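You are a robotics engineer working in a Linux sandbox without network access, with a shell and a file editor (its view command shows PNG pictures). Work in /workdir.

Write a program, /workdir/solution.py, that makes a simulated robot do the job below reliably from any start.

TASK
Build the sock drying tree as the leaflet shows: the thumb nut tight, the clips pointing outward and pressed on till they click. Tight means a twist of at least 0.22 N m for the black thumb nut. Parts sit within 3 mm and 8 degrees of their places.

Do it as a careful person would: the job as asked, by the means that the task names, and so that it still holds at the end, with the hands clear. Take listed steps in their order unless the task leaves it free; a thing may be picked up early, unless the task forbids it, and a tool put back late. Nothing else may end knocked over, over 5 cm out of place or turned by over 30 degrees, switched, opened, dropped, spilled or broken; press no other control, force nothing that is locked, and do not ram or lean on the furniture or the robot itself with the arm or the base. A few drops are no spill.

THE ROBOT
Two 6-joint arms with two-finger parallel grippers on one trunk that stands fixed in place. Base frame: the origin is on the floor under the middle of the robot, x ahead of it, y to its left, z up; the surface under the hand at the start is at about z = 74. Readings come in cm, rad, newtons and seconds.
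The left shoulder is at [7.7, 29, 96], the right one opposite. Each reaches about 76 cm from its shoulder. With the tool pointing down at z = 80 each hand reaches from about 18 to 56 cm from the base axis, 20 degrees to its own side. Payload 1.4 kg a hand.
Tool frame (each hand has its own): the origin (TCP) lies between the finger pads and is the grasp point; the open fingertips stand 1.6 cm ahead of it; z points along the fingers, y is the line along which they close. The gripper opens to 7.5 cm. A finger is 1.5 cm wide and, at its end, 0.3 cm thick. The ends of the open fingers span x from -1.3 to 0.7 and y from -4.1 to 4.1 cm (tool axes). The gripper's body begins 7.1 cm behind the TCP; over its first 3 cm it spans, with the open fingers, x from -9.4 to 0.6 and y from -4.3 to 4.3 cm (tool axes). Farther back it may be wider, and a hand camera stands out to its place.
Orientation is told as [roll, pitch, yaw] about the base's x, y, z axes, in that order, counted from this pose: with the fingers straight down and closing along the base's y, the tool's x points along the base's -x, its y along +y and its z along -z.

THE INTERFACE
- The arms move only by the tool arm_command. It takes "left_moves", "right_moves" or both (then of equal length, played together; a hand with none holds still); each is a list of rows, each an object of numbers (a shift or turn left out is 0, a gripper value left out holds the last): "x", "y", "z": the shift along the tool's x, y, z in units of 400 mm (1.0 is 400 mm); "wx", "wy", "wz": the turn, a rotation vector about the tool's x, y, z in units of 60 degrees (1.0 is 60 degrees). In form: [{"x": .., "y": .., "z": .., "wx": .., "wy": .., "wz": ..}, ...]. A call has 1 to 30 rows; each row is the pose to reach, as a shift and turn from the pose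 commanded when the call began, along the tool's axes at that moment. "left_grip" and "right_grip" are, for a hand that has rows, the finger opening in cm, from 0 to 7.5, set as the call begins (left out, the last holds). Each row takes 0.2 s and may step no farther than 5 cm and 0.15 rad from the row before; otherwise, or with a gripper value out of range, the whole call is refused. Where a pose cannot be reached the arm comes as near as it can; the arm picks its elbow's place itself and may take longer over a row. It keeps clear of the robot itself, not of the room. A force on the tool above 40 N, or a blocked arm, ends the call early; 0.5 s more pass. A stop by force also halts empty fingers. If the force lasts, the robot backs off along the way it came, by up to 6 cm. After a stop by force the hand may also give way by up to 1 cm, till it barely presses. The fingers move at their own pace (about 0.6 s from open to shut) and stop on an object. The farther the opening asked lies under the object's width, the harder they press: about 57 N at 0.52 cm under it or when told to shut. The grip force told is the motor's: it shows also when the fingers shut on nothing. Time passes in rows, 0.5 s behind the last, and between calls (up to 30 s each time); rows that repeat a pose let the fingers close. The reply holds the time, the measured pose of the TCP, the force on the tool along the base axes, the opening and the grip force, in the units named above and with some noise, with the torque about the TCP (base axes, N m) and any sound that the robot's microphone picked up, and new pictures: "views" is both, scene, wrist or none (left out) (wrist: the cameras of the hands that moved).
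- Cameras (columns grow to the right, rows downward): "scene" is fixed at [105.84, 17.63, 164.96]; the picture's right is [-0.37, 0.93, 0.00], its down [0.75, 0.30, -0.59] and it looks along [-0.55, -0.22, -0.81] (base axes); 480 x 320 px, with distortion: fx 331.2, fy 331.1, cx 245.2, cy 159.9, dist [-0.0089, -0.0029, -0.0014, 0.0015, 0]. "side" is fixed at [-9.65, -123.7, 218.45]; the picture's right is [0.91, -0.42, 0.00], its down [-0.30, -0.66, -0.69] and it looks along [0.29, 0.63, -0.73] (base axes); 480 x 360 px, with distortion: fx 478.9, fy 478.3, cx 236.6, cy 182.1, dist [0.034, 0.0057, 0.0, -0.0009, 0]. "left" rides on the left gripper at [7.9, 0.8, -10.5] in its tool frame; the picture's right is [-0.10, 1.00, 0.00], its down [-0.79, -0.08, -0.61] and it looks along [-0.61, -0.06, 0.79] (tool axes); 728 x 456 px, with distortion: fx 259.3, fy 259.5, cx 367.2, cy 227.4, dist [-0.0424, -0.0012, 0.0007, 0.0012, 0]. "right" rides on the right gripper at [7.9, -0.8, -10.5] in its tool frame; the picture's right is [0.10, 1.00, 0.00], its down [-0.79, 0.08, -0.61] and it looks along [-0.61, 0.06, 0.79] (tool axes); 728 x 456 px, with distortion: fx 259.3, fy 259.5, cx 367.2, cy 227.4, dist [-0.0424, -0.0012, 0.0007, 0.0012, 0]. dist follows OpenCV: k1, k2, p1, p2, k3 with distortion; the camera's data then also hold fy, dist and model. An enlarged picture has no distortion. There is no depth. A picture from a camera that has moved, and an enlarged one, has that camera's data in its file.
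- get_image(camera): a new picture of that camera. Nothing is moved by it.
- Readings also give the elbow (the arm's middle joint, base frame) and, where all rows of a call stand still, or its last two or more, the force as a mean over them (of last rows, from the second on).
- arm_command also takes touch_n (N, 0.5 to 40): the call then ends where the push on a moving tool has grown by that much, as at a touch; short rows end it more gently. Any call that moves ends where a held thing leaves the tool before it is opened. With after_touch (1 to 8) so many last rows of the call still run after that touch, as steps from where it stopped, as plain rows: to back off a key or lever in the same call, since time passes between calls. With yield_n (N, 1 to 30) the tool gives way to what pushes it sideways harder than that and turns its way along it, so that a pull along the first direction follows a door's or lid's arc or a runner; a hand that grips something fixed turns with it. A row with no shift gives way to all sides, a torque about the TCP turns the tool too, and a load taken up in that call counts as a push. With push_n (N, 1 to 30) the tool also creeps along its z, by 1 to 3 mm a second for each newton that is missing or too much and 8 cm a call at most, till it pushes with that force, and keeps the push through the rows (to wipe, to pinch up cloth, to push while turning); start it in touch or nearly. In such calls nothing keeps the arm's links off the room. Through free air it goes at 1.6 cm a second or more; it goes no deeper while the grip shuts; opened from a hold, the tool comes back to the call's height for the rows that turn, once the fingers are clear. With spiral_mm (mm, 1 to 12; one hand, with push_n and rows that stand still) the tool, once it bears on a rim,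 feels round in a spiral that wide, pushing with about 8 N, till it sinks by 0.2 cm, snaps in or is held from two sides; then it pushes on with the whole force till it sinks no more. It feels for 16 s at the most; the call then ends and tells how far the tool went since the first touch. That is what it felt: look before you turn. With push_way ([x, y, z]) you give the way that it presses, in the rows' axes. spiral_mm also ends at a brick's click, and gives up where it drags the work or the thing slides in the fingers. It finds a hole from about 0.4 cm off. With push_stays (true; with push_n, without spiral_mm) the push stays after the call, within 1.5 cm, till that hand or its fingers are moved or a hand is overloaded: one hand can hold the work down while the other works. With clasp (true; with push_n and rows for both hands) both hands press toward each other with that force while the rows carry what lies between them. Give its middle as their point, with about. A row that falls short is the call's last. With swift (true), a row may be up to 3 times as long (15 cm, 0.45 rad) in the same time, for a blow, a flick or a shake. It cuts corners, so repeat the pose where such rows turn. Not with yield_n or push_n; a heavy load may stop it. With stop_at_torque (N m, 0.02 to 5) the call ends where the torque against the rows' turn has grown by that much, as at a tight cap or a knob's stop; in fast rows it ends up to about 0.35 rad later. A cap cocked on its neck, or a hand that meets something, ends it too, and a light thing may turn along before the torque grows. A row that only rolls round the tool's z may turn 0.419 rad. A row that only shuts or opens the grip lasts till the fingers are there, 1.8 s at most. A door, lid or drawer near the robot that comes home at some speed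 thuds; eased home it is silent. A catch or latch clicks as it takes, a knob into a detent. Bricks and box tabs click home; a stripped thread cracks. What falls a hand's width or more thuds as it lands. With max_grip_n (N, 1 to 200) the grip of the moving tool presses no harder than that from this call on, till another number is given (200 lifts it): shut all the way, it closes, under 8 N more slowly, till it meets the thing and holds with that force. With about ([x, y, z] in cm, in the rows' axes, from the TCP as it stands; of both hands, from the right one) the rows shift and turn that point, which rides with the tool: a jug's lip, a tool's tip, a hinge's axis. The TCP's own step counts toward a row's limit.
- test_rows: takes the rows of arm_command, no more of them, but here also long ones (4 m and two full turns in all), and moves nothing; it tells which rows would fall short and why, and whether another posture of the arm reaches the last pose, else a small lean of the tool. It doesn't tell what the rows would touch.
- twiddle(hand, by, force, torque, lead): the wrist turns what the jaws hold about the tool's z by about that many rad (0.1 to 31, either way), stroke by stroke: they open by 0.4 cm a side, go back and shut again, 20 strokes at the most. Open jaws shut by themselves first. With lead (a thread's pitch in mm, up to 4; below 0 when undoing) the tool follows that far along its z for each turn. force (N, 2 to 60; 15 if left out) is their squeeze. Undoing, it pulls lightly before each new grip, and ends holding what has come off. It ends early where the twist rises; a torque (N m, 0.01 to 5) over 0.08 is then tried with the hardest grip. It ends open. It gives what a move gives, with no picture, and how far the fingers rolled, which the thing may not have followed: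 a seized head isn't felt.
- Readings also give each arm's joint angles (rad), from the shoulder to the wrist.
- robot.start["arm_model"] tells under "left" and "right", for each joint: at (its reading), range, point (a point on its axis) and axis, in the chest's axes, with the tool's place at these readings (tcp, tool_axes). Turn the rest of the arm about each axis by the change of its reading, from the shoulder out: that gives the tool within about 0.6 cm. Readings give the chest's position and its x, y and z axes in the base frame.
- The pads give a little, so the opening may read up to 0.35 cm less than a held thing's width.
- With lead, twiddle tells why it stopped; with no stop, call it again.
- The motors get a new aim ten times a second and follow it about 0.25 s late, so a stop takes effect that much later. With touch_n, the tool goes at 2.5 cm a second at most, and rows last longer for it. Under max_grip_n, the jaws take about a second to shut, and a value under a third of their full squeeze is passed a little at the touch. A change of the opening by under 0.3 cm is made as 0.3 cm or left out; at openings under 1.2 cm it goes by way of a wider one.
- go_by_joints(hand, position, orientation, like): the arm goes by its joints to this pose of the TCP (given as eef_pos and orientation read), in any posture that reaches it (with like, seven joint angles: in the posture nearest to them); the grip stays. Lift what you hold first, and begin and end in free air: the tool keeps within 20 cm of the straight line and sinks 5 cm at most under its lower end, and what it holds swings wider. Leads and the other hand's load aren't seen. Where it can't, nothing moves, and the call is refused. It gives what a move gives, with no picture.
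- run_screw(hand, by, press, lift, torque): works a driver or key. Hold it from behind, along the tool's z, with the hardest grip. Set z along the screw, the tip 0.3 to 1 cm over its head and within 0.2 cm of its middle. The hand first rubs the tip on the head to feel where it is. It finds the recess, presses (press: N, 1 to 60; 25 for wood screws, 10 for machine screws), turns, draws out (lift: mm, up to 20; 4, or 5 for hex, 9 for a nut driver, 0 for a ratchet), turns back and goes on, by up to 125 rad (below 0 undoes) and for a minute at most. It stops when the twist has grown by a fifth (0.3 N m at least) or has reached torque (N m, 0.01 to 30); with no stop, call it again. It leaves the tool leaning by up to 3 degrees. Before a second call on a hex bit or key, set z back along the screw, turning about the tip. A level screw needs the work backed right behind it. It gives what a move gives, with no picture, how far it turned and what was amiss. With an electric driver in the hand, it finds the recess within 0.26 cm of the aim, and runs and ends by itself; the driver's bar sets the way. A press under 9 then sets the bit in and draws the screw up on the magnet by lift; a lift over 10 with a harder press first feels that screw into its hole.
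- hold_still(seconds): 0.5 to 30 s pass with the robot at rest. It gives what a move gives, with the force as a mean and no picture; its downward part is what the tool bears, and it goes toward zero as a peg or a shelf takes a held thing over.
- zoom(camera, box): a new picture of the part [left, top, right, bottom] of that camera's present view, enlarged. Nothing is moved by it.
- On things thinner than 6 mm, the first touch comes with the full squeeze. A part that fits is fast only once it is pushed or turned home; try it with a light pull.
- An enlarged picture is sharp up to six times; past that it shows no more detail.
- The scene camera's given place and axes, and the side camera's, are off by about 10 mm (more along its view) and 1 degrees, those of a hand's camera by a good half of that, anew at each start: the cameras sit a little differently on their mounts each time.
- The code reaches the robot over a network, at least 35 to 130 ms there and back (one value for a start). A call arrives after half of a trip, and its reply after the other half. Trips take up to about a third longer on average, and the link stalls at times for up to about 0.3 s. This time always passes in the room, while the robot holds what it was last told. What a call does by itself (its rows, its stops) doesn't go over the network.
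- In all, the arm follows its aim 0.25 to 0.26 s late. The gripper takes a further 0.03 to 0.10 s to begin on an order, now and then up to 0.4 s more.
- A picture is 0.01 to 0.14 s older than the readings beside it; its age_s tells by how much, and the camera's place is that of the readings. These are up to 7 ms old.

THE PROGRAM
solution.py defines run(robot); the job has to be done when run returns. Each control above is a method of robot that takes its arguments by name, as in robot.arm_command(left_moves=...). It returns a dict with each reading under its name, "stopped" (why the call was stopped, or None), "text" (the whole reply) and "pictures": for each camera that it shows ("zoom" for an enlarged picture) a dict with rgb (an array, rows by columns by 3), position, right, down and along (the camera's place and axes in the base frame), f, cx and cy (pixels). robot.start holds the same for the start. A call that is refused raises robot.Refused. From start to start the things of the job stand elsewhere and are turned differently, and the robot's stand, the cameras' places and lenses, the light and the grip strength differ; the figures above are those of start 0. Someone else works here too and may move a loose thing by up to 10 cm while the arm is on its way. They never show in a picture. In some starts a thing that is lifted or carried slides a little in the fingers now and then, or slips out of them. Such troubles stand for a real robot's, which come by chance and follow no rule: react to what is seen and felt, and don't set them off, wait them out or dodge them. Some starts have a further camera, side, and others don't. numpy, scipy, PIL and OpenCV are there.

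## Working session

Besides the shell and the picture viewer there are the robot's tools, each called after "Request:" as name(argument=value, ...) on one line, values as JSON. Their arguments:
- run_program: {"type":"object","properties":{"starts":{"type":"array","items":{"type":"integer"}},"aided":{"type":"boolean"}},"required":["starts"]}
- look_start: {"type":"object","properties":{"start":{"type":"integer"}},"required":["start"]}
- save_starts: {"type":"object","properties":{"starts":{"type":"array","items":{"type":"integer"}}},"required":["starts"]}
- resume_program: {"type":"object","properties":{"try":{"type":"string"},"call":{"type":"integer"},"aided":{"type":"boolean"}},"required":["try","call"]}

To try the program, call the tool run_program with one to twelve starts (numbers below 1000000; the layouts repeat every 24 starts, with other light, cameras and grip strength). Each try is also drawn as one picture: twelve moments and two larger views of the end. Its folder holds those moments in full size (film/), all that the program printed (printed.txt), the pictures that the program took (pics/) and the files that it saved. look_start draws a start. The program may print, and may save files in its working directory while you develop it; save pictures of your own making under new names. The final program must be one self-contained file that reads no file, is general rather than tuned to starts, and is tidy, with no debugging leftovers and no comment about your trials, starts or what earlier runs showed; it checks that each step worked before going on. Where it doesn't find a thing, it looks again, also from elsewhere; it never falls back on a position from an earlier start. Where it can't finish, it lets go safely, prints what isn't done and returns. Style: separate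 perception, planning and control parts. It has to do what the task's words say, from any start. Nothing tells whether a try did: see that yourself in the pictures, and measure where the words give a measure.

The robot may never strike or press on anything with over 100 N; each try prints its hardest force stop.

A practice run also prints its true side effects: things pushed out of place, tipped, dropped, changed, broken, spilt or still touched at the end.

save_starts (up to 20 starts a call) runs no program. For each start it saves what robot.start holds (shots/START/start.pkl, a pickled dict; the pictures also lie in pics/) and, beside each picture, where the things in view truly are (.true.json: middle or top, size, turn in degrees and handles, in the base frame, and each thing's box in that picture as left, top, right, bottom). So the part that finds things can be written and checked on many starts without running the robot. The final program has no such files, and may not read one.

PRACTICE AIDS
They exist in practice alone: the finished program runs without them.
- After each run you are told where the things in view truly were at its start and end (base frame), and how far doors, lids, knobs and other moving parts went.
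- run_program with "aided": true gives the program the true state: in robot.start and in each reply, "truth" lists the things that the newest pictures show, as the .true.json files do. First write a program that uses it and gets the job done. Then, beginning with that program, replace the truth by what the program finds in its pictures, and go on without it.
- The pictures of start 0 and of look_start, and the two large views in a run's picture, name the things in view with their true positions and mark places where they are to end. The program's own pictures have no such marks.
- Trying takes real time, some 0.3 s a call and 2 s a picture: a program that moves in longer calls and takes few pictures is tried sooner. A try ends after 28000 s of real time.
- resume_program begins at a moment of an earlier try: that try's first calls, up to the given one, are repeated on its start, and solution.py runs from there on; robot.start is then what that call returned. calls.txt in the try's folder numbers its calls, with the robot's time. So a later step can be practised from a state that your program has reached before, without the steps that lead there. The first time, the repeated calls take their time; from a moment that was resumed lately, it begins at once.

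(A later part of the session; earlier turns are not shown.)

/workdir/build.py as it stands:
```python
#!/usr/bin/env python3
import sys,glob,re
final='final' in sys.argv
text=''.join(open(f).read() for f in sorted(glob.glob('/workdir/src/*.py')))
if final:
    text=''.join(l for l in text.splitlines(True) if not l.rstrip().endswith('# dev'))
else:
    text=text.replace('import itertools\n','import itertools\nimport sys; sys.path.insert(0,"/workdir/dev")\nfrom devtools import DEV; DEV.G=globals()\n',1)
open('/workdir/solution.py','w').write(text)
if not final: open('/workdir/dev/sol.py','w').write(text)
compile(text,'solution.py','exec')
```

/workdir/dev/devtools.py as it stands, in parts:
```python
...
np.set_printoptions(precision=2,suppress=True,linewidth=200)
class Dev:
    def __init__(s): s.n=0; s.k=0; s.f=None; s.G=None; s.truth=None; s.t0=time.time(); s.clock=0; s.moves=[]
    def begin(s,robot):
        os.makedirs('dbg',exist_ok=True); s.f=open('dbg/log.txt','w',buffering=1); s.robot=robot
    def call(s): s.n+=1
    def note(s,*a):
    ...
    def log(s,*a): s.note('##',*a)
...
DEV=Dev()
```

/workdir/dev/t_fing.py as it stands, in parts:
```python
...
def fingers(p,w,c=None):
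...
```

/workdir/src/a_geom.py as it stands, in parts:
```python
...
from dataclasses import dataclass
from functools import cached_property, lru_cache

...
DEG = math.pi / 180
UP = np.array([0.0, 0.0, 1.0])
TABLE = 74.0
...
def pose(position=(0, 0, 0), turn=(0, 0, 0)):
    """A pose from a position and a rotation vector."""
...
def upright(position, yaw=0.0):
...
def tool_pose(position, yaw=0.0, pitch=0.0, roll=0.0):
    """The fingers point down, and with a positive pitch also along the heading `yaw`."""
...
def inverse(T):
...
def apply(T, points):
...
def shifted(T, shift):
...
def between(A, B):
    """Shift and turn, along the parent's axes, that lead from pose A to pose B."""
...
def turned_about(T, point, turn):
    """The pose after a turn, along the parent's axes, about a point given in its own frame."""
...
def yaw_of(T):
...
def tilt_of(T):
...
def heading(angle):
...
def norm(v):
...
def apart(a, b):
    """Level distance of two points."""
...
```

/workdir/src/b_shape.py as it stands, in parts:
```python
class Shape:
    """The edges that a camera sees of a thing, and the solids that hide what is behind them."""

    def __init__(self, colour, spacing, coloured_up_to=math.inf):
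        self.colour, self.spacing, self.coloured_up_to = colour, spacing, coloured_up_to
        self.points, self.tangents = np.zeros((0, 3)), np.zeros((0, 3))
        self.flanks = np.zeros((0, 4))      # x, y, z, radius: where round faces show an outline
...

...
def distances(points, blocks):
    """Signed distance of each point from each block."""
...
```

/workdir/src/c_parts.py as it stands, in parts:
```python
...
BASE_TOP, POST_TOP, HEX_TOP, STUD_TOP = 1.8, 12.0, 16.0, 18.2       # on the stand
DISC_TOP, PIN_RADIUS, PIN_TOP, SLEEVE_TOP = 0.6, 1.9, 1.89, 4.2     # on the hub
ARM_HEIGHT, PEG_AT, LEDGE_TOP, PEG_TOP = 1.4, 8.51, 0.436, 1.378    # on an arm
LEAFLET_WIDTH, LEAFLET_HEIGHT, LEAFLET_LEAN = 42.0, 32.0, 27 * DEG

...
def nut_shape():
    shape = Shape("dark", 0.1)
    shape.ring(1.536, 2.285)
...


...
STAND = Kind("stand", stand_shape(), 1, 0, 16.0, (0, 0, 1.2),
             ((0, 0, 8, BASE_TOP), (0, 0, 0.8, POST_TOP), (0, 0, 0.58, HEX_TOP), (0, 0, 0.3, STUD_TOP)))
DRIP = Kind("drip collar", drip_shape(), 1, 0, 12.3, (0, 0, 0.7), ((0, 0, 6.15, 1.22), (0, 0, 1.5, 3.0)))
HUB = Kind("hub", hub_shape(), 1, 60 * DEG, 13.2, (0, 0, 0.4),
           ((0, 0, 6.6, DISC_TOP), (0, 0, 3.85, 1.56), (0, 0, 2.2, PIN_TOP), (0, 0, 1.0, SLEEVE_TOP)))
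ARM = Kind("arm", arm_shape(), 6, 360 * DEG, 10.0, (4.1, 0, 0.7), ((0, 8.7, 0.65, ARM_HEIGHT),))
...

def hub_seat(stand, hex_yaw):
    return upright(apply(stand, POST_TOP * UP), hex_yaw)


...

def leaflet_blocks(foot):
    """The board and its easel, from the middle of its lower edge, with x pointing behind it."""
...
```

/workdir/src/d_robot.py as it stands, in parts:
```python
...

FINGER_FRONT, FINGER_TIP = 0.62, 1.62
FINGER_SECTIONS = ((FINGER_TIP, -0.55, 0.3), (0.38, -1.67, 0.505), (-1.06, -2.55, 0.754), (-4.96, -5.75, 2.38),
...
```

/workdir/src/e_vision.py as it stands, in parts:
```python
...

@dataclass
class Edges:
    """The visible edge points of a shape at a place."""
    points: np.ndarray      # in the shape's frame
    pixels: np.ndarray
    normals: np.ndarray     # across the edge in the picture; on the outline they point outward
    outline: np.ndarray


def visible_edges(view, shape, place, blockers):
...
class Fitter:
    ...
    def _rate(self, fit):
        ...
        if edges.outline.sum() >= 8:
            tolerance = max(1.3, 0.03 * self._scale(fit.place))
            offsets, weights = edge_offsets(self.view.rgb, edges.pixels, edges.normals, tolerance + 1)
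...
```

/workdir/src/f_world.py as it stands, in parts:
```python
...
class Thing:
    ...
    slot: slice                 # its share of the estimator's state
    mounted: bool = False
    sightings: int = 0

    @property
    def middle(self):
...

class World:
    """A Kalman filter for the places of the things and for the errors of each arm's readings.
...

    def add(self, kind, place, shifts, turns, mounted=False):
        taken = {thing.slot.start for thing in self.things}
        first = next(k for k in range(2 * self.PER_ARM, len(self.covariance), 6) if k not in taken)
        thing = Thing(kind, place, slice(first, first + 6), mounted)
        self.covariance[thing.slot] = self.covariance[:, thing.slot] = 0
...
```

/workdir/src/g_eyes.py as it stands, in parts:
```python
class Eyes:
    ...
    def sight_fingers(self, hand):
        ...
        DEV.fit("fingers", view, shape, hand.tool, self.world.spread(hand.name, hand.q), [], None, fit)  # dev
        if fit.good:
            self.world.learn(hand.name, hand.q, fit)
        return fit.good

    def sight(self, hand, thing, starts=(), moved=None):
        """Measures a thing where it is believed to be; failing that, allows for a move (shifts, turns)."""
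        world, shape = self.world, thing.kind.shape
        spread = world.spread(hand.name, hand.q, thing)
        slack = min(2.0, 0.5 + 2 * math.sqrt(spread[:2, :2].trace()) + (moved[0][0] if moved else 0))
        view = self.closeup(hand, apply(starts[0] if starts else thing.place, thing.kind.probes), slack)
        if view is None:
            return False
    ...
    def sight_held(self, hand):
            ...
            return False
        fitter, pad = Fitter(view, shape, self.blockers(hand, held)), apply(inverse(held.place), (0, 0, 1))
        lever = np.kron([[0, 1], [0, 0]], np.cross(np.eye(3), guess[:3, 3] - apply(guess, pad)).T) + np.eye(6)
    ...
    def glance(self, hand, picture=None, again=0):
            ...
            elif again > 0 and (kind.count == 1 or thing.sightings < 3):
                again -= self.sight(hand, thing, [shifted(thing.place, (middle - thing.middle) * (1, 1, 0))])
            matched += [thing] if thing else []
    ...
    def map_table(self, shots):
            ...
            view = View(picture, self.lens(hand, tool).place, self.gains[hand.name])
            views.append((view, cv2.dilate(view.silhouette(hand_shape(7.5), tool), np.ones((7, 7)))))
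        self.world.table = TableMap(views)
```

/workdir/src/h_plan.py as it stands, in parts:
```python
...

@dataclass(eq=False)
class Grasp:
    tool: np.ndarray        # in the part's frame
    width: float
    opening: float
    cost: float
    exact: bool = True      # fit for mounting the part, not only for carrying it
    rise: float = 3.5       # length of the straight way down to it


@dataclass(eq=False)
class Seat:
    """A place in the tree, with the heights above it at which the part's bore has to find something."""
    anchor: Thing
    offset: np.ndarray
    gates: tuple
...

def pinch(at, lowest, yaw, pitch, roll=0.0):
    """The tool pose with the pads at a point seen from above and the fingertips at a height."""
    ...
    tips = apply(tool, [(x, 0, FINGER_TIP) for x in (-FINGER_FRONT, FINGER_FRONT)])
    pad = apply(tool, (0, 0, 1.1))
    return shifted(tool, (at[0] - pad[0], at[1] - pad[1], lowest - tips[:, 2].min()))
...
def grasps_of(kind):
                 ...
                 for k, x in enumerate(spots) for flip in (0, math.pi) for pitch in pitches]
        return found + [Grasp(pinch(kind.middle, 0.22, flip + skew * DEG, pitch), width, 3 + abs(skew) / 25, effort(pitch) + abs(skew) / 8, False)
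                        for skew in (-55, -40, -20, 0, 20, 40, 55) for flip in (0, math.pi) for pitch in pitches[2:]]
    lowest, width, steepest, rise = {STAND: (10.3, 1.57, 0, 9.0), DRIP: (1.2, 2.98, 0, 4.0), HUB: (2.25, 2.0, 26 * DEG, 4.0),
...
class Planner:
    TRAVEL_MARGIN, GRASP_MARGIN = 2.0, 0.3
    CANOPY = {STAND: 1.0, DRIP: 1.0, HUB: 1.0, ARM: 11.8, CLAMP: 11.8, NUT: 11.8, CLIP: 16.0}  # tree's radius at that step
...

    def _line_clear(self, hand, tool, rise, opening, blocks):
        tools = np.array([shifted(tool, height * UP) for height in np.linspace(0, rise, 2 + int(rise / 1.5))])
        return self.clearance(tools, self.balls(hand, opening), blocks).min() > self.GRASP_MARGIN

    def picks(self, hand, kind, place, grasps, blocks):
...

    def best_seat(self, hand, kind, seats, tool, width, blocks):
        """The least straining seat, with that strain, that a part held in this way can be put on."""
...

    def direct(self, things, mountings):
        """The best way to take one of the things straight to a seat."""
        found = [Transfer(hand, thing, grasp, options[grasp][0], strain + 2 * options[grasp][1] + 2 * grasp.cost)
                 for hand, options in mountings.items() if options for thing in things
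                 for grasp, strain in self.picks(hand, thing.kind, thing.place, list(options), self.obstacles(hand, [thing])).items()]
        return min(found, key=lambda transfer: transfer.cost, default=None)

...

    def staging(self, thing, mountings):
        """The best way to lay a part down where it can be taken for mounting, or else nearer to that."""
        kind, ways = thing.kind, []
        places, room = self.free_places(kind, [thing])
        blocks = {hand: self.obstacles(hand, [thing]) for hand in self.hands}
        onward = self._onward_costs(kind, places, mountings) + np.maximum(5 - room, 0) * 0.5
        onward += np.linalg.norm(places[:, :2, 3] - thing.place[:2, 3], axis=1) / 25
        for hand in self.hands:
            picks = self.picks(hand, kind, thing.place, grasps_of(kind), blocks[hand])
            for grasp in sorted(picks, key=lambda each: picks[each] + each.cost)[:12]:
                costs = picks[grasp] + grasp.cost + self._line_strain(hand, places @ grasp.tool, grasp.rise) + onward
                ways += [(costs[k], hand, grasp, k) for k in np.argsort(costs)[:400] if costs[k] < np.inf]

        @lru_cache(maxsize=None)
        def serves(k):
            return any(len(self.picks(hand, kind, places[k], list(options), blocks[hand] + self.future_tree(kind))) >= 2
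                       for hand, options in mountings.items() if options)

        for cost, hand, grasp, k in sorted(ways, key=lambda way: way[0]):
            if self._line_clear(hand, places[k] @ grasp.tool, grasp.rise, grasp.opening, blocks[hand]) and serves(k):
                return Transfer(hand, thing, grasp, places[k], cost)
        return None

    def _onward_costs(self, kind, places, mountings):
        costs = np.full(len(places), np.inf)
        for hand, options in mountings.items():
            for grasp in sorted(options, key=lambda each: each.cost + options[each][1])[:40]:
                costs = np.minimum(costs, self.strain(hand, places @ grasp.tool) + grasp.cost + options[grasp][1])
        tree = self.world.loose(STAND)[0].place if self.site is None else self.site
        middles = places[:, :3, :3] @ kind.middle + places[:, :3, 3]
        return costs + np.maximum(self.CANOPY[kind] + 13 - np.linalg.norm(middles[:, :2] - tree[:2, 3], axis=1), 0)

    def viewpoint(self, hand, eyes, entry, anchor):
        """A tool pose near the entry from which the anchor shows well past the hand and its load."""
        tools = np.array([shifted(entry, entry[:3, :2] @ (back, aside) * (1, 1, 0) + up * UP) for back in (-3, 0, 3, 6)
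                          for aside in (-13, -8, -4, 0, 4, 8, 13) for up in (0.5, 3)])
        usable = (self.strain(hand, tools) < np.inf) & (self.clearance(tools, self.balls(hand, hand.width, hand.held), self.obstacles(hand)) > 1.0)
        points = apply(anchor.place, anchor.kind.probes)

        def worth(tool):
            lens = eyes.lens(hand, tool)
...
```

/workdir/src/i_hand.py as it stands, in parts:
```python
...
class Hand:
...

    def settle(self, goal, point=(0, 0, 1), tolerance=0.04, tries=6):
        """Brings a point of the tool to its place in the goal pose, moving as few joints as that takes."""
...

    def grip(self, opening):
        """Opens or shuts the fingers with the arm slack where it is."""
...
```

View /workdir/v.png

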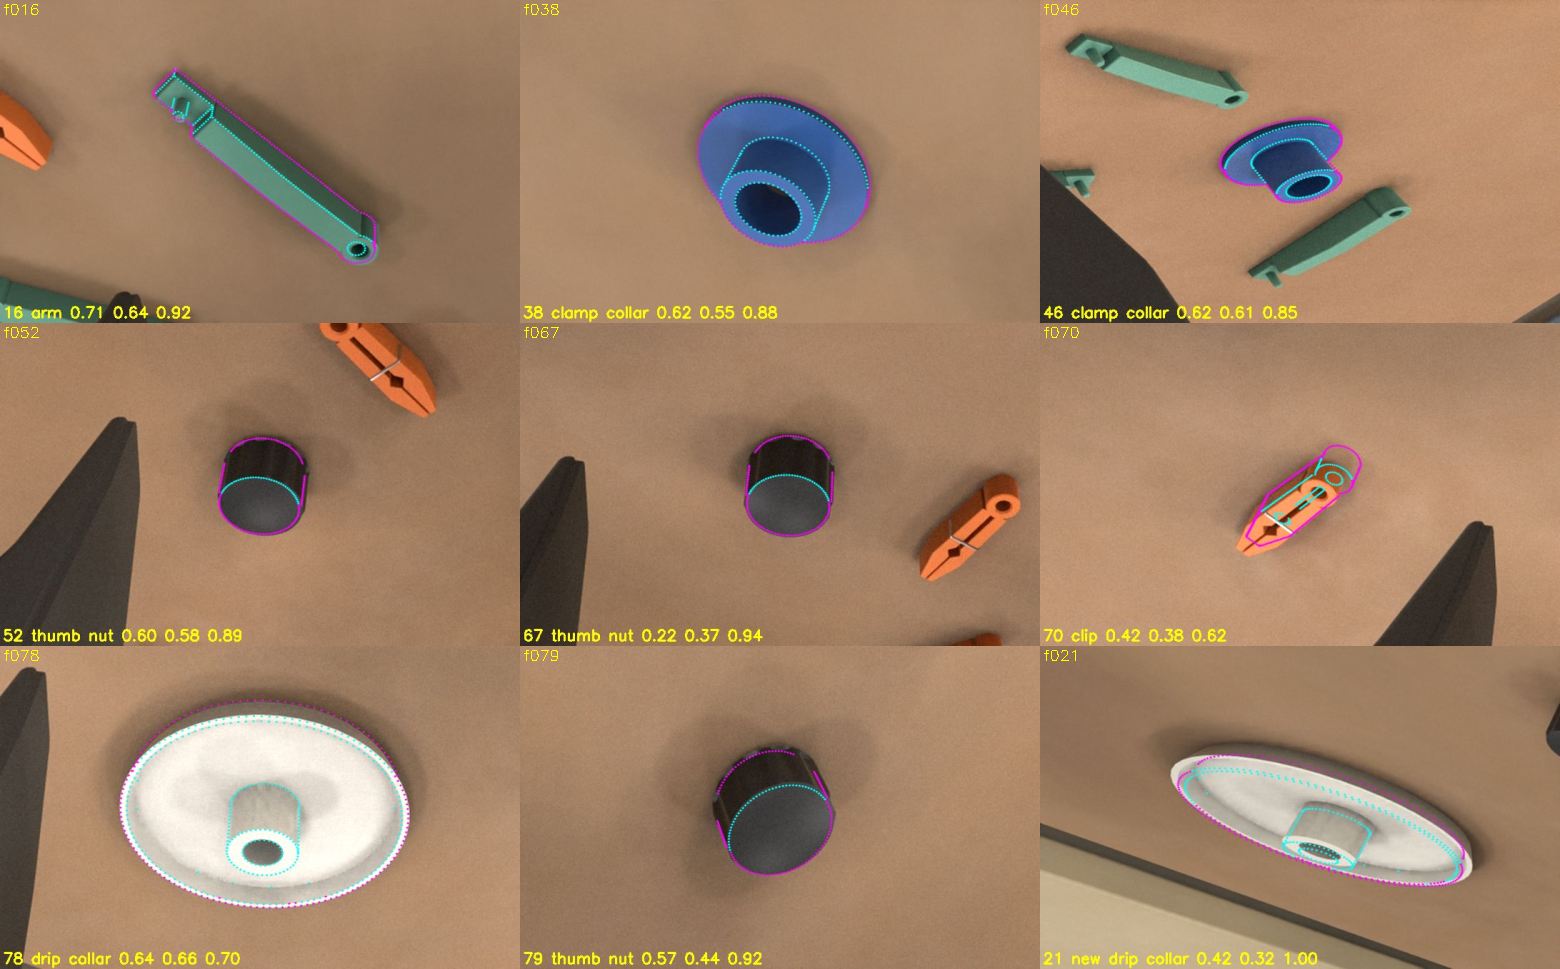

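```bash
cd /workdir; python3 - <<'E'
def sub(p,a,b,n=1):
    s=open(p).read(); assert a in s,(p,a); open(p,'w').write(s.replace(a,b) if n==0 else s.replace(a,b,n))
# shapes: roughness
sub('src/b_shape.py','''    def __init__(self, colour, spacing, coloured_up_to=math.inf):
        self.colour, self.spacing, self.coloured_up_to = colour, spacing, coloured_up_to
''','''    def __init__(self, colour, spacing, coloured_up_to=math.inf, roughness=0.04):
        self.colour, self.spacing, self.coloured_up_to, self.roughness = colour, spacing, coloured_up_to, roughness
''')
sub('src/c_parts.py','Shape("dark", 0.1)','Shape("dark", 0.1, roughness=0.1)')
sub('src/e_vision.py','tolerance = max(1.3, 0.03 * self._scale(fit.place))','tolerance = max(1.3, self.shape.roughness * self._scale(fit.place))')
s=open('src/c_parts.py').read()
a=s.index('def hub_seat'); b=s.index('def leaflet_blocks')
s=s[:a]+'''def turned_places(height, count):
    return [upright(height * UP, 2 * math.pi * k / count) for k in range(count)]


# For each part: what it goes on, its possible places there, and the heights above such a place at which its bore meets something
MOUNTS = {
    DRIP: (STAND, turned_places(BASE_TOP, 24), [top - BASE_TOP for top in (STUD_TOP, HEX_TOP, POST_TOP)]),
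    HUB: (STAND, turned_places(POST_TOP, 6), [STUD_TOP - POST_TOP, HEX_TOP - POST_TOP]),
    ARM: (HUB, [place @ pose((PIN_RADIUS, 0, 0)) for place in turned_places(DISC_TOP, 6)], [PIN_TOP - DISC_TOP]),
    CLAMP: (HUB, turned_places(CLAMP_FOOT, 24), [STUD_TOP - POST_TOP - CLAMP_FOOT, SLEEVE_TOP - CLAMP_FOOT]),
    NUT: (CLAMP, turned_places(CLAMP_TOP, 24), [STUD_TOP - POST_TOP - CLAMP_FOOT - CLAMP_TOP]),
    CLIP: (ARM, [pose((PEG_AT, 0, LEDGE_TOP))], [PEG_TOP - LEDGE_TOP]),
}


'''+s[b:]
s=s.replace("LEAFLET_WIDTH, LEAFLET_HEIGHT, LEAFLET_LEAN =","CLAMP_FOOT, CLAMP_TOP = DISC_TOP + ARM_HEIGHT, 2.4                  # on the hub, on itself\nLEAFLET_WIDTH, LEAFLET_HEIGHT, LEAFLET_LEAN =",1)
open('src/c_parts.py','w').write(s)

# world
sub('src/f_world.py','''    mounted: bool = False
    sightings: int = 0
''','''    mounted: bool = False
    seat: "Seat" = None
    sightings: int = 0
''')
sub('src/f_world.py','''class World:''','''@dataclass(eq=False)
class Seat:
    """A place in the tree, with the heights above it at which the part's bore has to find something."""
    anchor: Thing
    offset: np.ndarray
    gates: list

    @property
    def place(self):
        return self.anchor.place @ self.offset


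class World:''')
sub('src/f_world.py','''    def add(self, kind, place, shifts, turns, mounted=False):''','''    def free_seats(self, kind):
        anchor_kind, offsets, gates = MOUNTS[kind]
        seats = [Seat(anchor, offset, gates) for anchor in self.mounted(anchor_kind) for offset in offsets]
        return [seat for seat in seats if all(apart(seat.place[:3, 3], thing.place[:3, 3]) > 1 for thing in self.mounted(kind))]

    def riders(self, anchor):
        """All that is mounted on a thing, and on that in turn."""
        direct = [thing for thing in self.things if thing.seat and thing.seat.anchor is anchor]
        return direct + [rider for thing in direct for rider in self.riders(thing)]

    def add(self, kind, place, shifts, turns, seat=None):''')
sub('src/f_world.py','slice(first, first + 6), mounted)','slice(first, first + 6), seat is not None, seat)')

# eyes
sub('src/g_eyes.py','''    def sight(self, hand, thing, starts=(), moved=None):
        """Measures a thing where it is believed to be; failing that, allows for a move (shifts, turns)."""
        world, shape = self.world, thing.kind.shape
''','''    def sight(self, hand, thing, starts=(), moved=None, focus=None):
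        """Measures a thing where it is believed to be; failing that, allows for a move (shifts, turns)."""
        world, shape = self.world, thing.kind.shape
''')
sub('src/g_eyes.py','''        view = self.closeup(hand, apply(starts[0] if starts else thing.place, thing.kind.probes), slack)
''','''        view = self.closeup(hand, apply(thing.place, thing.kind.probes) if focus is None else focus, slack)
''')
sub('src/g_eyes.py','''        if fit.good:
            world.learn(hand.name, hand.q, fit, thing)
        return fit.good
''','''        if fit.good:
            riders = {rider: inverse(thing.place) @ rider.place for rider in world.riders(thing)}
            world.learn(hand.name, hand.q, fit, thing)
            for rider, offset in riders.items():
                rider.place = thing.place @ offset
        return fit.good
''')
sub('src/g_eyes.py','[shifted(thing.place, (middle - thing.middle) * (1, 1, 0))])','[thing.place, shifted(thing.place, (middle - thing.middle) * (1, 1, 0))])')

# planner
s=open('src/h_plan.py').read()
a=s.index('@dataclass(eq=False)\nclass Seat'); b=s.index('def pinch')
s=s[:a]+'''@dataclass
class Pick:
    hand: "Hand"
    thing: Thing
    grasp: Grasp
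    cost: float


'''+s[b:]
s=s.replace('''    rise: float = 3.5       # length of the straight way down to it
''','''    rise: float = 3.5       # length of the straight way down to it
    skew: float = 0.0       # how far the closing fingers turn the part

    @cached_property
    def closed(self):
        """The tool in the part's frame once the fingers have turned it."""
        return turned_about(self.tool, (0, 0, PAD), -self.skew * UP)
''')
s=s.replace("pad = apply(tool, (0, 0, 1.1))","pad = apply(tool, (0, 0, PAD))")
s=s.replace("effort(pitch) + abs(skew) / 8, False)","effort(pitch) + abs(skew) / 8,\n                              False, skew=skew * DEG)")
s=s.replace('''        found = [Transfer(hand, thing, grasp, options[grasp][0], strain + 2 * options[grasp][1] + 2 * grasp.cost)''','''        found = [Pick(hand, thing, grasp, strain + 2 * options[grasp] + 2 * grasp.cost)''')
s=s.replace("min(found, key=lambda transfer: transfer.cost, default=None)","min(found, key=lambda pick: pick.cost, default=None)")
a=s.index('    def best_seat'); b=s.index('    def direct')
s=s[:a]+'''    def best_seat(self, hand, seats, tool, width, blocks):
        """The least straining seat, with that strain, that a part held in this way can be put on."""
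        rise = seats[0].gates[0] + 1.0
        strains = self._line_strain(hand, np.array([seat.place for seat in seats]) @ tool, rise)
        for k in np.argsort(strains)[:6]:
            if strains[k] < np.inf and self._line_clear(hand, seats[k].place @ tool, rise, width + self.RELEASE, blocks):
                return seats[k], strains[k]
        return None, np.inf

    def tree_obstacles(self, hand, kind):
        """What the hand has to keep clear of while it mounts a part."""
        return self.obstacles(hand, self.world.mounted({CLIP: ARM, NUT: CLAMP}.get(kind)))

    def mountings(self, kind):
        """For each hand, the grasps with which it can mount the part, each with the strain of that."""
        grasps, found = [grasp for grasp in grasps_of(kind) if grasp.exact], {}
        seats = self.world.free_seats(kind)
        for hand in self.hands:
            blocks = self.tree_obstacles(hand, kind)
            strains = {grasp: self.best_seat(hand, seats, grasp.tool, grasp.width, blocks)[1] if seats else 0.0 for grasp in grasps}
            found[hand] = {grasp: strain for grasp, strain in strains.items() if strain < np.inf}
        return found

'''+s[b:]
s=s.replace("TRAVEL_MARGIN, GRASP_MARGIN = 2.0, 0.3","TRAVEL_MARGIN, GRASP_MARGIN, RELEASE = 2.0, 0.3, 0.8")
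a=s.index('    def staging'); b=s.index('    def viewpoint')
s=s[:a]+'''    def staging(self, thing, mountings):
        """The best way to take a part so as to lay it down where it can be taken for mounting."""
        picks = []
        for hand in self.hands:
            strains = self.picks(hand, thing.kind, thing.place, grasps_of(thing.kind), self.obstacles(hand, [thing]))
            picks += sorted((Pick(hand, thing, grasp, strain + grasp.cost) for grasp, strain in strains.items()), key=lambda pick: pick.cost)[:12]
        return self.resting_place(thing, picks, mountings)[0]

    def resting_place(self, thing, picks, mountings):
        """The best of the picks for laying the part down, and the place for that."""
        kind, ways = thing.kind, []
        places, room = self.free_places(kind, [thing])
        blocks = {hand: self.obstacles(hand, [thing]) for hand in self.hands}
        onward = self._onward_costs(kind, places, mountings) + np.maximum(5 - room, 0) * 0.5
        onward += np.linalg.norm(places[:, :2, 3] - thing.place[:2, 3], axis=1) / 25
        for pick in picks:
            costs = pick.cost + self._line_strain(pick.hand, places @ pick.grasp.closed, pick.grasp.rise) + onward
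            ways += [(costs[k], pick, k) for k in np.argsort(costs)[:400] if costs[k] < np.inf]

        @lru_cache(maxsize=None)
        def serves(k):
            return any(self.picks(hand, kind, places[k], list(options), blocks[hand] + self.future_tree(kind))
                       for hand, options in mountings.items() if options)

        for cost, pick, k in sorted(ways, key=lambda way: way[0]):
            hand, grasp = pick.hand, pick.grasp
            if self._line_clear(hand, places[k] @ grasp.closed, grasp.rise, grasp.opening, blocks[hand]) and serves(k):
                return Pick(hand, thing, grasp, cost), places[k]
        return None, None

    def _onward_costs(self, kind, places, mountings):
        costs = np.full(len(places), np.inf)
        for hand, options in mountings.items():
            for grasp in sorted(options, key=lambda each: each.cost + options[each])[:40]:
                costs = np.minimum(costs, self.strain(hand, places @ grasp.tool) + grasp.cost + options[grasp])
        tree = self.world.mounted(STAND)[0].place if self.site is None else self.site
        middles = places[:, :3, :3] @ kind.middle + places[:, :3, 3]
        return costs + np.maximum(self.CANOPY[kind] + 13 - np.linalg.norm(middles[:, :2] - tree[:2, 3], axis=1), 0)

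    def drag(self, stand):
        """How to take the stand by its post, and the place as near to its site as that hand can slide it."""
        way = self.site[:3, 3] - stand.place[:3, 3]
        for share in (1, 0.75, 0.5, 0.3):
            goals = np.array([shifted(stand.place @ upright((0, 0, 0), yaw * DEG), share * way) for yaw in range(-40, 41, 10)])
            found = []
            for hand in self.hands:
                blocks = self.obstacles(hand, [stand])
                for grasp, strain in self.picks(hand, STAND, stand.place, grasps_of(STAND), self.obstacles(hand)).items():
                    costs = strain + 0.3 * grasp.cost + self._line_strain(hand, goals @ grasp.tool, grasp.rise) + np.abs(np.linspace(-1, 1, 9))
                    if costs.min() < np.inf and self._line_clear(hand, goals[costs.argmin()] @ grasp.tool, grasp.rise, grasp.opening, blocks):
                        found.append((Pick(hand, stand, grasp, costs.min()), goals[costs.argmin()]))
            if found:
                return min(found, key=lambda each: each[0].cost)
        return None, None

    def lookouts(self, point, hands, distances=(6, 9)):
        """Hands and tool poses, the best first and all from different sides, that show a point between the open fingers."""
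        found = []
        for hand in hands:
            bearing = math.atan2(*(point - shoulder(hand.side))[1::-1])
            tools = np.array([tool_pose(point, bearing + yaw * DEG, pitch * DEG) @ pose((0, 0, -distance))
                              for yaw in range(-90, 91, 15) for pitch in (0, 10, 20, 30, 45) for distance in distances])
            costs = self.strain(hand, tools) + np.linalg.norm(tools[:, :3, 3] - point, axis=1) / 10 + 3 * (1 + tools[:, 2, 2])
            costs[self.clearance(tools, self.balls(hand, OPEN), self.obstacles(hand)) < self.TRAVEL_MARGIN] = np.inf
            found += [(cost, hand, tool) for cost, tool in zip(costs, tools) if cost < np.inf]
        chosen = []
        for _, hand, tool in sorted(found, key=lambda each: each[0]):
            if all(tool[:3, 1] @ other[:3, 1] < math.cos(25 * DEG) for _, other in chosen):
                chosen.append((hand, tool))
        return chosen

    def way_out(self, hand):
        """The pose straight above the tool at which the hand and its load are clear."""
        tools = shifted(np.tile(hand.tool, (20, 1, 1)), np.arange(20.0)[:, None] * UP)
        tools = tools[:max(1, np.cumprod(np.isfinite(posture(tools, hand.side)).all(1)).sum())]
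        room = self.clearance(tools, self.balls(hand, hand.width, hand.held), self.obstacles(hand))
        room = np.minimum(room, 1.5) - 0.01 * np.arange(len(tools))
        return tools[room.argmax()]

'''+s[b:]
open('src/h_plan.py','w').write(s)
sub('src/d_robot.py','FINGER_FRONT, FINGER_TIP = 0.62, 1.62','OPEN, FINGER_FRONT, FINGER_TIP, PAD = 7.5, 0.62, 1.62, 1.1')
sub('src/g_eyes.py','hand_shape(7.5)','hand_shape(OPEN)')
sub('src/g_eyes.py','apply(inverse(held.place), (0, 0, 1))','apply(inverse(held.place), (0, 0, PAD))')
sub('src/i_hand.py','point=(0, 0, 1), tolerance','point=(0, 0, PAD), tolerance')
sub('src/i_hand.py','''    def grip(self, opening):''','''    def stir(self, goal, point, radius, twist, force):
        """Presses on and leads a point of the tool round in a widening spiral, turning it to and fro."""
        shares = np.r_[np.linspace(0.2, 1, 26), 0.6, 0.3, 0, 0]
        tools = [shifted(turned_about(goal, point, twist * share * math.sin(0.37 * k) * UP), radius * share * heading(0.8 * k))
                 for k, share in enumerate(shares)]
        self.follow([self.readings_for(tool) for tool in tools], force=-force * UP)

    def grip(self, opening):''')
E
cat > src/j_job.py <<'E'
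# ======================================================================================
# The job
# ======================================================================================

class Job:
    PARKED = (35, 22, 100, 0, 10)                                                   # bearing, radius, height, yaw, pitch
    SURVEY = ((-25, 20, 98, 30, 0), (-25, 34, 98, 60, 10), (-22, 42, 105, 5, 28), (20, 34, 98, -60, 10),
              (0, 34, 98, 30, 10), (0, 34, 98, 60, 10), (20, 41, 102, 30, 20))
    SITE = np.array([35.6, 3.0, TABLE])                                             # where the hands reach all of the tree
    NUDGED = ((0.7, 0.7, 0), np.array([0, 0, 8]) * DEG)
    PLAY = ((0.06, 0.06, 0.04), np.array([0.4, 0.4, 2.5]) * DEG)
    STAND_LIFT, STAND_PULL = 13.0, 5.0
    NUT_TORQUE = 0.32
    MOST_TROUBLES = 25

    def __init__(self, robot):
        start = robot.start
        self.world = World({name: inverse(Hand.read_tool(start, name)) @ camera_pose(start["pictures"][name]) for name in SIDES})
        self.hands = [Hand(robot, self.world, name) for name in SIDES]
        self.eyes, self.planner = Eyes(robot, self.world), Planner(self.world, self.hands)
        self.active = None              # the hand that is not parked
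        self.hexagon_known = False

    # ---- getting about

    @staticmethod
    def station(hand, bearing, radius, height, yaw, pitch):
        """A pose given from the hand's shoulder, with angles in degrees that count outward."""
        position = shoulder(hand.side) * (1, 1, 0) + radius * heading(hand.side * bearing * DEG) + height * UP
        return tool_pose(position, hand.side * (bearing + yaw) * DEG, pitch * DEG)

    def travel(self, hand, tool, opening=None):
        if self.active not in (None, hand):
            self.park(self.active)
        self.active = hand
        if opening is not None and opening > hand.opening:
            hand.opening = opening
        way = self.planner.route(hand, hand.readings_for(tool))
        if way is None and opening is not None and hand.width < opening - 0.5:
            hand.opening = hand.width
            self.travel(hand, tool)
            hand.grip(opening)
        elif way is None:
            raise Trouble(f"the {hand.name} hand found no free way")
        else:
            hand.travel(way, opening)

    def park(self, hand):
        self.active = hand
        self.travel(hand, self.station(hand, *self.PARKED))
        if not hand.aim_known:
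            hand.reset_aim()
        self.active = None

    # ---- looking

    def survey(self):
        shots = []
        for hand in self.hands:
            self.park(hand)
        for hand in self.hands:
            for k, station in enumerate(self.SURVEY):
                self.travel(hand, self.station(hand, *station), OPEN)
                picture = self.eyes.wide_picture(hand)
                shots.append((hand, hand.q, picture))
                self.eyes.gains[hand.name] = colour_gain([shot[2] for shot in shots if shot[0] is hand])
                if k == 0:
                    self.eyes.sight_fingers(hand)
                    hand.grip(2.5)
                    self.eyes.sight_fingers(hand)
                    hand.grip(OPEN)
                self.eyes.glance(hand, picture, again=3)
        self.eyes.map_table(shots)
        DEV.world(self)  # dev

    def search(self, kind):
        """The loose parts of a kind; if none is known, looks over the table till one shows."""
        for hand, station in itertools.product(self.hands, self.SURVEY):
            if self.world.loose(kind):
                break
            self.travel(hand, self.station(hand, *station), OPEN)
            self.eyes.glance(hand)
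        if not self.world.loose(kind):
            raise Trouble(f"no {kind.name} is to be seen")
        return self.world.loose(kind)

    def measure_hexagon(self):
        """Turns the stand's frame so that it has the flats of the hexagon where the hub has those of its bore."""
        stand, yaws, scores = self.world.mounted(STAND)[0], np.arange(60) * DEG, 0
        for hand, tool in self.planner.lookouts(apply(stand.place, (POST_TOP + 2) * UP), [self.active or self.hands[0]])[:3]:
            self.travel(hand, tool, OPEN)
            if self.eyes.sight(hand, stand, moved=self.NUDGED):
                scores = scores + self.eyes.hex_scores(hand, stand, yaws)
        if np.ptp(scores) == 0:
            raise Trouble("the stand's hexagon did not show")
        DEV.log("hexagon", np.argmax(scores), np.round(scores[::3], 1))  # dev
        stand.place = stand.place @ upright((0, 0, 0), yaws[np.argmax(scores)] - yaw_of(stand.place))
        self.hexagon_known = True

    # ---- handling

    def grasp(self, pick):
        """Shuts the hand on a loose thing, after a fresh look at it and at what lies round it."""
        hand, thing, grasp, kind = pick.hand, pick.thing, pick.grasp, pick.thing.kind
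        DEV.log("grasp", kind.name, hand.name, thing.middle, "cost", pick.cost, "pitch", 180 - tilt_of(grasp.tool) / DEG, "skew", grasp.skew / DEG)  # dev
        self.travel(hand, shifted(thing.place @ grasp.tool, grasp.rise * UP), grasp.opening)
        self.eyes.glance(hand)
        if thing not in self.world.things or not self.eyes.sight(hand, thing, moved=self.NUDGED):
            if thing in self.world.things:
                self.world.things.remove(thing)
            raise Trouble(f"the {kind.name} is not where it was seen")
        goal = thing.place @ grasp.tool
        if not self.planner.still_free(pick):
            raise Trouble(f"the way to the {kind.name} is no longer free")
        if apart(hand.tool[:3, 3], goal[:3, 3]) > 0.3:
            hand.glide(shifted(goal, grasp.rise * UP))
        hand.glide(shifted(goal, 0.3 * UP))
        hand.settle(goal, tolerance=0.06, tries=3)
        hand.grip(0)
        DEV.log("gripped", hand.width, "of", grasp.width)  # dev
        if not -0.4 < hand.width - grasp.width < 0.3 or hand.width < 0.4 * grasp.width - 0.02:
            hand.grip(grasp.opening)
            self.world.doubt(thing, *self.NUDGED)
            raise Trouble(f"the fingers did not close well on the {kind.name}")
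        self.world.things.remove(thing)
        hand.held = Held(kind, inverse(grasp.closed), grasp.width)

    def take(self, pick):
        self.grasp(pick)
        pick.hand.glide(shifted(pick.hand.tool, pick.grasp.rise * UP), pace=0.8, learn=0.3)
        self.check_load(pick.hand)

    def check_load(self, hand):
        if not self.eyes.sight_held(hand):
            raise Trouble(f"the {hand.held.kind.name} doesn't show in the {hand.name} hand")

    def let_go(self, hand, opening, rise, seat=None):
        """Opens the fingers, draws them up, and returns the thing that they held."""
        thing = self.world.add(hand.held.kind, seat.place if seat else hand.load, (0.15, 0.15, 0.1), np.array([1, 1, 3]) * DEG, seat)
        hand.held = None
        hand.grip(opening)
        hand.glide(shifted(hand.tool, rise * UP), learn=0.3)
        return thing

    def put_down(self, hand):
        """Lays the held part on the table, where it can be taken for mounting."""
        held, kind = hand.held, hand.held.kind
        grasp, ghost = Grasp(inverse(held.place), held.width, held.width + 1.5, 0), Thing(kind, hand.load, None)
        for _ in range(3):
            place = self.planner.resting_place(ghost, [Pick(hand, ghost, grasp, 0)], self.planner.mountings(kind))[1]
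            if place is None:
                break
            DEV.log("put down", kind.name, apply(place, kind.middle), yaw_of(place) / DEG)  # dev
            self.travel(hand, shifted(place @ inverse(held.place), grasp.rise * UP))
            self.eyes.glance(hand)
            self.check_load(hand)
            if distances(apply(place, kind.probes), self.planner.obstacles(hand)).min() > 1.5:
                hand.glide(shifted(place @ inverse(held.place), 0.6 * UP))
                hand.glide(place @ inverse(held.place), pace=0.2, force=-1.5 * UP)
                return self.look_after(hand, self.let_go(hand, grasp.opening, grasp.rise))
        raise Trouble(f"there is no room to lay the {kind.name} down")

    def look_after(self, hand, thing):
        """Measures a thing that has just been left on the table."""
        self.world.things.remove(thing)
        thing = self.world.add(thing.kind, upright((*thing.place[:2, 3], TABLE), yaw_of(thing.place)), (0.3, 0.3, 0.01), np.array([0.05, 0.05, 4]) * DEG)
        self.eyes.sight(hand, thing, moved=self.NUDGED)

    # ---- the stand

    def set_up_stand(self):
        """One step towards having the stand at its site: clears a part out of its way, or slides it there."""
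        stand, planner = self.search(STAND)[0], self.planner
        if planner.site is None:
            planner.site = upright(self.SITE * (1, math.copysign(1, self.search(NUT)[0].middle[1]), 1))
        if apart(stand.middle, planner.site[:3, 3]) < 1.2:
            planner.site, stand.mounted = None, True
            return
        hindering = [thing for thing in self.world.loose() if thing is not stand and planner.in_the_way(thing)]
        picks = [pick for thing in hindering if (pick := planner.staging(thing, planner.mountings(thing.kind)))]
        if picks:
            pick = min(picks, key=lambda each: each.cost)
            self.take(pick)
            self.put_down(pick.hand)
        else:
            self.slide_stand(stand)

    def slide_stand(self, stand):
        """The stand is too heavy to lift, so the hand takes most of its weight and slides it."""
        pick, goal = self.planner.drag(stand)
        if pick is None:
            raise Trouble("neither hand can slide the stand")
        hand = pick.hand
        self.grasp(pick)
        start, end = hand.tool, goal @ pick.grasp.tool
        hand.glide(start, force=self.STAND_LIFT / 2 * UP)
        for attempt in range(4):
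            way = (goal[:3, 3] - hand.load[:3, 3]) * (1, 1, 0)
            DEV.log("slide", hand.load[:3, 3], "tilt", tilt_of(hand.load) / DEG, "way", way, hand.force)  # dev
            if norm(way) < 0.5:
                break
            end = shifted(end, way * (attempt > 0))
            hand.glide(end, pace=0.6, start=start, force=self.STAND_LIFT * UP + self.STAND_PULL * way / norm(way), rest=2)
            start = end
        level = upright((*hand.load[:2, 3], TABLE), yaw_of(hand.load)) @ pick.grasp.tool
        hand.glide(level, start=level, force=self.STAND_LIFT / 2 * UP)
        hand.glide(level, start=level, learn=0)
        self.look_after(hand, self.let_go(hand, OPEN, pick.grasp.rise))

    # ---- mounting

    def advance(self, kind):
        """Mounts a part of this kind, or else lays one where it can be taken for that."""
        if kind is HUB and not self.hexagon_known:
            self.measure_hexagon()
        things, mountings = self.search(kind), self.planner.mountings(kind)
        pick = self.planner.direct(things, mountings)
        if pick:
            self.take(pick)
            return self.mount(pick.hand)
        picks = [pick for thing in things if (pick := self.planner.staging(thing, mountings))]
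        if not picks:
            raise Trouble(f"no hand can bring the {kind.name} to its place")
        pick = min(picks, key=lambda each: each.cost)
        self.take(pick)
        self.put_down(pick.hand)

    @staticmethod
    def over(hand, seat, height):
        """The tool pose that holds the part so high over its seat."""
        return shifted(seat.place, height * seat.place[:3, 2]) @ inverse(hand.held.place)

    @staticmethod
    def offset(hand, seat):
        """Where the foot of the held part's bore is, seen from its seat."""
        return apply(inverse(seat.place), hand.load[:3, 3])

    def align_sight(self, hand, seat, gate):
        """Measures the held part and what it is to go on, round the place where they meet."""
        focus = apply(seat.place, [(x, y, z) for x in (-2, 2) for y in (-2, 2) for z in (max(gate - 5, 0), gate)])
        seen = self.eyes.sight(hand, seat.anchor, focus=None if seat.anchor.kind is STAND else focus)
        self.check_load(hand)
        DEV.log("offset", self.offset(hand, seat), "gate", gate, between(seat.place, hand.load)[3:] / DEG, seen)  # dev

    def mount(self, hand):
        kind, world, planner = hand.held.kind, self.world, self.planner
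        seat, strain = planner.best_seat(hand, world.free_seats(kind), inverse(hand.held.place), hand.held.width, planner.tree_obstacles(hand, kind))
        if seat is None:
            raise Trouble(f"the {kind.name} can't be mounted as it is held")
        DEV.log("mount", kind.name, hand.name, seat.place[:3, 3], yaw_of(seat.place) / DEG, "strain", strain)  # dev
        self.travel(hand, planner.viewpoint(hand, self.eyes, self.over(hand, seat, seat.gates[0] + 2), seat.anchor))
        if seat.anchor.kind is not STAND:
            world.doubt(seat.anchor, *self.PLAY)
        if not self.eyes.sight(hand, seat.anchor, moved=self.NUDGED):
            raise Trouble(f"the {seat.anchor.kind.name} is not where it was seen")
        self.check_load(hand)
        self.travel(hand, self.over(hand, seat, seat.gates[0] + 1.2))
        {NUT: self.screw_on, CLIP: self.press_on}.get(kind, self.slide_on)(hand, seat)

    def line_up(self, hand, seat, gate):
        """Brings the bore just over what it has to find."""
        hand.glide(self.over(hand, seat, gate + 0.6), pace=0.4, learn=0.3)
        self.align_sight(hand, seat, gate)
        hand.settle(self.over(hand, seat, gate + 0.2), hand.held.place[:3, 3])

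    def pass_gate(self, hand, seat, gate, depth=0.35):
        for attempt in range(4):
            self.line_up(hand, seat, gate)
            hand.glide(self.over(hand, seat, gate - 0.7), pace=0.12, learn=0)
            for radius in (0.2, 0.35, None):
                self.align_sight(hand, seat, gate)
                if self.offset(hand, seat)[2] < gate - depth:
                    return
                if radius:
                    twist = (6 + 8 * attempt) * DEG * (hand.held.kind is HUB)
                    hand.stir(self.over(hand, seat, gate - 0.2), hand.held.place[:3, 3], radius, twist, 2.0)
        raise Trouble(f"the {hand.held.kind.name} doesn't go on")

    def slide_on(self, hand, seat):
        kind = hand.held.kind
        for gate in seat.gates:
            self.pass_gate(hand, seat, gate)
        hand.glide(self.over(hand, seat, 0), pace=0.3, force=-2.0 * UP)
        for force in (3.0, 5.0, None):
            self.align_sight(hand, seat, 0)
            if self.offset(hand, seat)[2] < 0.15:
                break
            if force is None:
                raise Trouble(f"the {kind.name} doesn't go all the way down")
            hand.stir(self.over(hand, seat, 0), hand.held.place[:3, 3], 0.2, 5 * DEG, force)
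        self.confirm(hand, self.let_go(hand, hand.held.width + self.planner.RELEASE, 3.5, seat))

    def screw_on(self, hand, seat):
        gate = seat.gates[0]
        self.line_up(hand, seat, gate)
        hand.glide(self.over(hand, seat, gate - 0.3), pace=0.12, force=-2.0 * UP)
        self.align_sight(hand, seat, gate)
        for _ in range(8):
            reply = hand.twiddle(25, force=20, torque=self.NUT_TORQUE, lead=1.0)
            DEV.log("twiddled", reply["text"], self.offset(hand, seat))  # dev
            if reply["stopped"]:
                break
        self.confirm(hand, self.let_go(hand, 5.0, 3.5, seat))
        hand.reset_aim()

    def press_on(self, hand, seat):
        gate = seat.gates[0]
        self.line_up(hand, seat, gate)
        hand.glide(self.over(hand, seat, gate - 0.3), pace=0.12, force=-1.5 * UP)
        self.align_sight(hand, seat, gate)
        for force in (4, 8, 12, 16, 20, 24, 28, 32):
            hand.glide(self.over(hand, seat, 0), start=self.over(hand, seat, 0), force=-force * UP)
            self.align_sight(hand, seat, 0)
            if "click" in hand.report:
                break
        hand.glide(self.over(hand, seat, 0), start=self.over(hand, seat, 0), force=-2.0 * UP)
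        self.confirm(hand, self.let_go(hand, hand.held.width + self.planner.RELEASE, 3.5, seat))

    def confirm(self, hand, thing):
        """Checks that a part that has just been let go of is on its seat."""
        seen = self.eyes.sight(hand, thing.seat.anchor), self.eyes.sight(hand, thing, moved=((0.3, 0.3, 0.3), np.array([5, 5, 8]) * DEG))
        miss = between(thing.seat.place, thing.place)
        DEV.log("confirm", thing.kind.name, seen, miss[:3] * 10, miss[3:] / DEG)  # dev

    # ---- the whole

    def recover(self):
        """Gets the working hand clear and empty."""
        hand = self.active
        if hand is None:
            return
        if hand.held and hand.width < 0.4 * hand.held.width:
            hand.held = None
        hand.glide(self.planner.way_out(hand), learn=0)
        if not hand.aim_known:
            hand.reset_aim()
        if hand.held:
            self.put_down(hand)

    def next_step(self):
        if self.world.table is None:
            return self.survey
        if not self.world.mounted(STAND):
            return self.set_up_stand
        return next((partial(self.advance, kind) for kind in MOUNTS if len(self.world.mounted(kind)) < kind.count), None)

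    def build(self):
        troubles = 0
        while (step := self.next_step()) and troubles < self.MOST_TROUBLES:
            DEV.checkpoint(self)  # dev
            try:
                step()
            except Trouble as trouble:
                print(f"Trying again: {trouble}.")
                DEV.trouble(self, trouble)  # dev
                troubles += 1
                self.recover()
        for hand in self.hands:
            self.park(hand)
        DEV.world(self)  # dev


def run(robot):
    robot = DEV.begin(robot)  # dev
    job = Job(robot)
    DEV.restore(job)  # dev
    job.build()
E
python3 - <<'E'
def sub(p,a,b,n=1):
    s=open(p).read(); assert a in s,(p,a); open(p,'w').write(s.replace(a,b) if n==0 else s.replace(a,b,n))
import os; os.chdir('/workdir')
sub('src/a_geom.py','cached_property, lru_cache','cached_property, lru_cache, partial')
sub('src/h_plan.py','''    def _line_clear(self, hand, tool, rise, opening, blocks):
        tools = np.array([shifted(tool, height * UP) for height in np.linspace(0, rise, 2 + int(rise / 1.5))])
        return self.clearance(tools, self.balls(hand, opening), blocks).min() > self.GRASP_MARGIN
''','''    def _line_clear(self, hand, tool, rise, opening, blocks, margin=GRASP_MARGIN):
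        tools = np.array([shifted(tool, height * UP) for height in np.linspace(0, rise, 2 + int(rise / 1.5))])
        return self.clearance(tools, self.balls(hand, opening), blocks).min() > margin

    def still_free(self, pick):
        hand, grasp = pick.hand, pick.grasp
        return self._line_clear(hand, pick.thing.place @ grasp.tool, grasp.rise, grasp.opening, self.obstacles(hand, [pick.thing]), 0.05)
''')
sub('dev/devtools.py','''s.robot=robot
''','''s.robot=robot; s.state=None
        cfg=dict(); exec(open('/workdir/dev/cfg.py').read(),cfg); s.cfg=cfg
        if robot.start.get('clock',1)>0.5 or 'left_eef_pos' not in robot.start:
            s.state=pickle.load(open(cfg['RESUME'],'rb')); s.n=s.state['n']; s.k=s.state['k']
            class P:
                start=s.state['start']
                def __getattr__(_,a): return getattr(robot,a)
            s.robot=P()
        return s.robot
    def checkpoint(s,job):
        w=job.world; T=w.things
        st=dict(n=s.n,k=s.k,start=s.robot.start,errors=w.errors,mounts=w.mounts,cov=w.covariance,table=w.table and w.table.__dict__,
            things=[dict(t.__dict__,kind=t.kind.name,seat=t.seat and (T.index(t.seat.anchor),t.seat.offset,t.seat.gates)) for t in T],
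            hands=[dict({k:v for k,v in h.__dict__.items() if k not in('robot','world','held')},held=h.held and dict(h.held.__dict__,kind=h.held.kind.name)) for h in job.hands],gains=job.eyes.gains,site=job.planner.site,
            job={k:v for k,v in job.__dict__.items() if isinstance(v,(bool,int,float,np.ndarray))},active=job.active and job.active.name)
        pickle.dump(st,open(f'dbg/ck{s.n:04d}.pkl','wb')); s.log('checkpoint',s.n,'sim %.0f real %.0f'%(s.clock,time.time()-s.t0))
        stop=s.cfg.get('STOP')
        if stop and sum(t.mounted for t in T)>=stop: s.world(job); job.MOST_TROUBLES=-1; raise SystemExit
    def restore(s,job,st=None):
        st=st or s.state; G=s.G
        if not st: return
        w=job.world; K={k.name:k for k in G['KINDS']}
        w.errors,w.mounts,w.covariance=st['errors'],st['mounts'],st['cov']
        if st['table']: w.table=G['TableMap'].__new__(G['TableMap']); w.table.__dict__.update(st['table'])
        for d in st['things']:
            t=G['Thing'](None,None,None); t.__dict__.update(d); t.kind=K[d['kind']]; w.things.append(t)
        for t in w.things:
            if t.seat: t.seat=G['Seat'](w.things[t.seat[0]],*t.seat[1:])
        for h,d in zip(job.hands,st['hands']):
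            h.__dict__.update(d)
            if h.held: h.held=G['Held'](**dict(h.held,kind=K[h.held['kind']]))
            if h.name==st['active']: job.active=h
        job.eyes.gains=st['gains']; job.planner.site=st['site']; job.__dict__.update(st['job'])
    def trouble(s,job,t):
        import traceback
        s.log('TROUBLE',t,[f.name for f in traceback.extract_tb(t.__traceback__)]); s.troubles=getattr(s,'troubles',0)+1
        if s.troubles>s.cfg.get('TROUBLES',99): s.world(job); raise SystemExit
''')
E
cat > dev/cfg.py <<'E'
RESUME='/workdir/dev/resume.pkl'
STOP=3
TROUBLES=2
E
sed -i 's/raise SystemExit/raise DevStop/' dev/devtools.py; sed -i 's/^class Dev:/class DevStop(Exception): pass\nclass Dev:\n    Stop=DevStop/' dev/devtools.py
python3 - <<'E'
p='/workdir/src/j_job.py'; s=open(p).read()
s=s.replace("    job.build()\n","    with DEV.guard():  # dev\n        job.build()  # dev\n    return  # dev\n    job.build()\n"); open(p,'w').write(s)
p='/workdir/dev/devtools.py'; s=open(p).read()
s=s.replace("    def call(s)","    def guard(s):\n        import contextlib; return contextlib.suppress(DevStop)\n    def call(s)"); open(p,'w').write(s)
E
./build.py
```

```text
(no output)
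```

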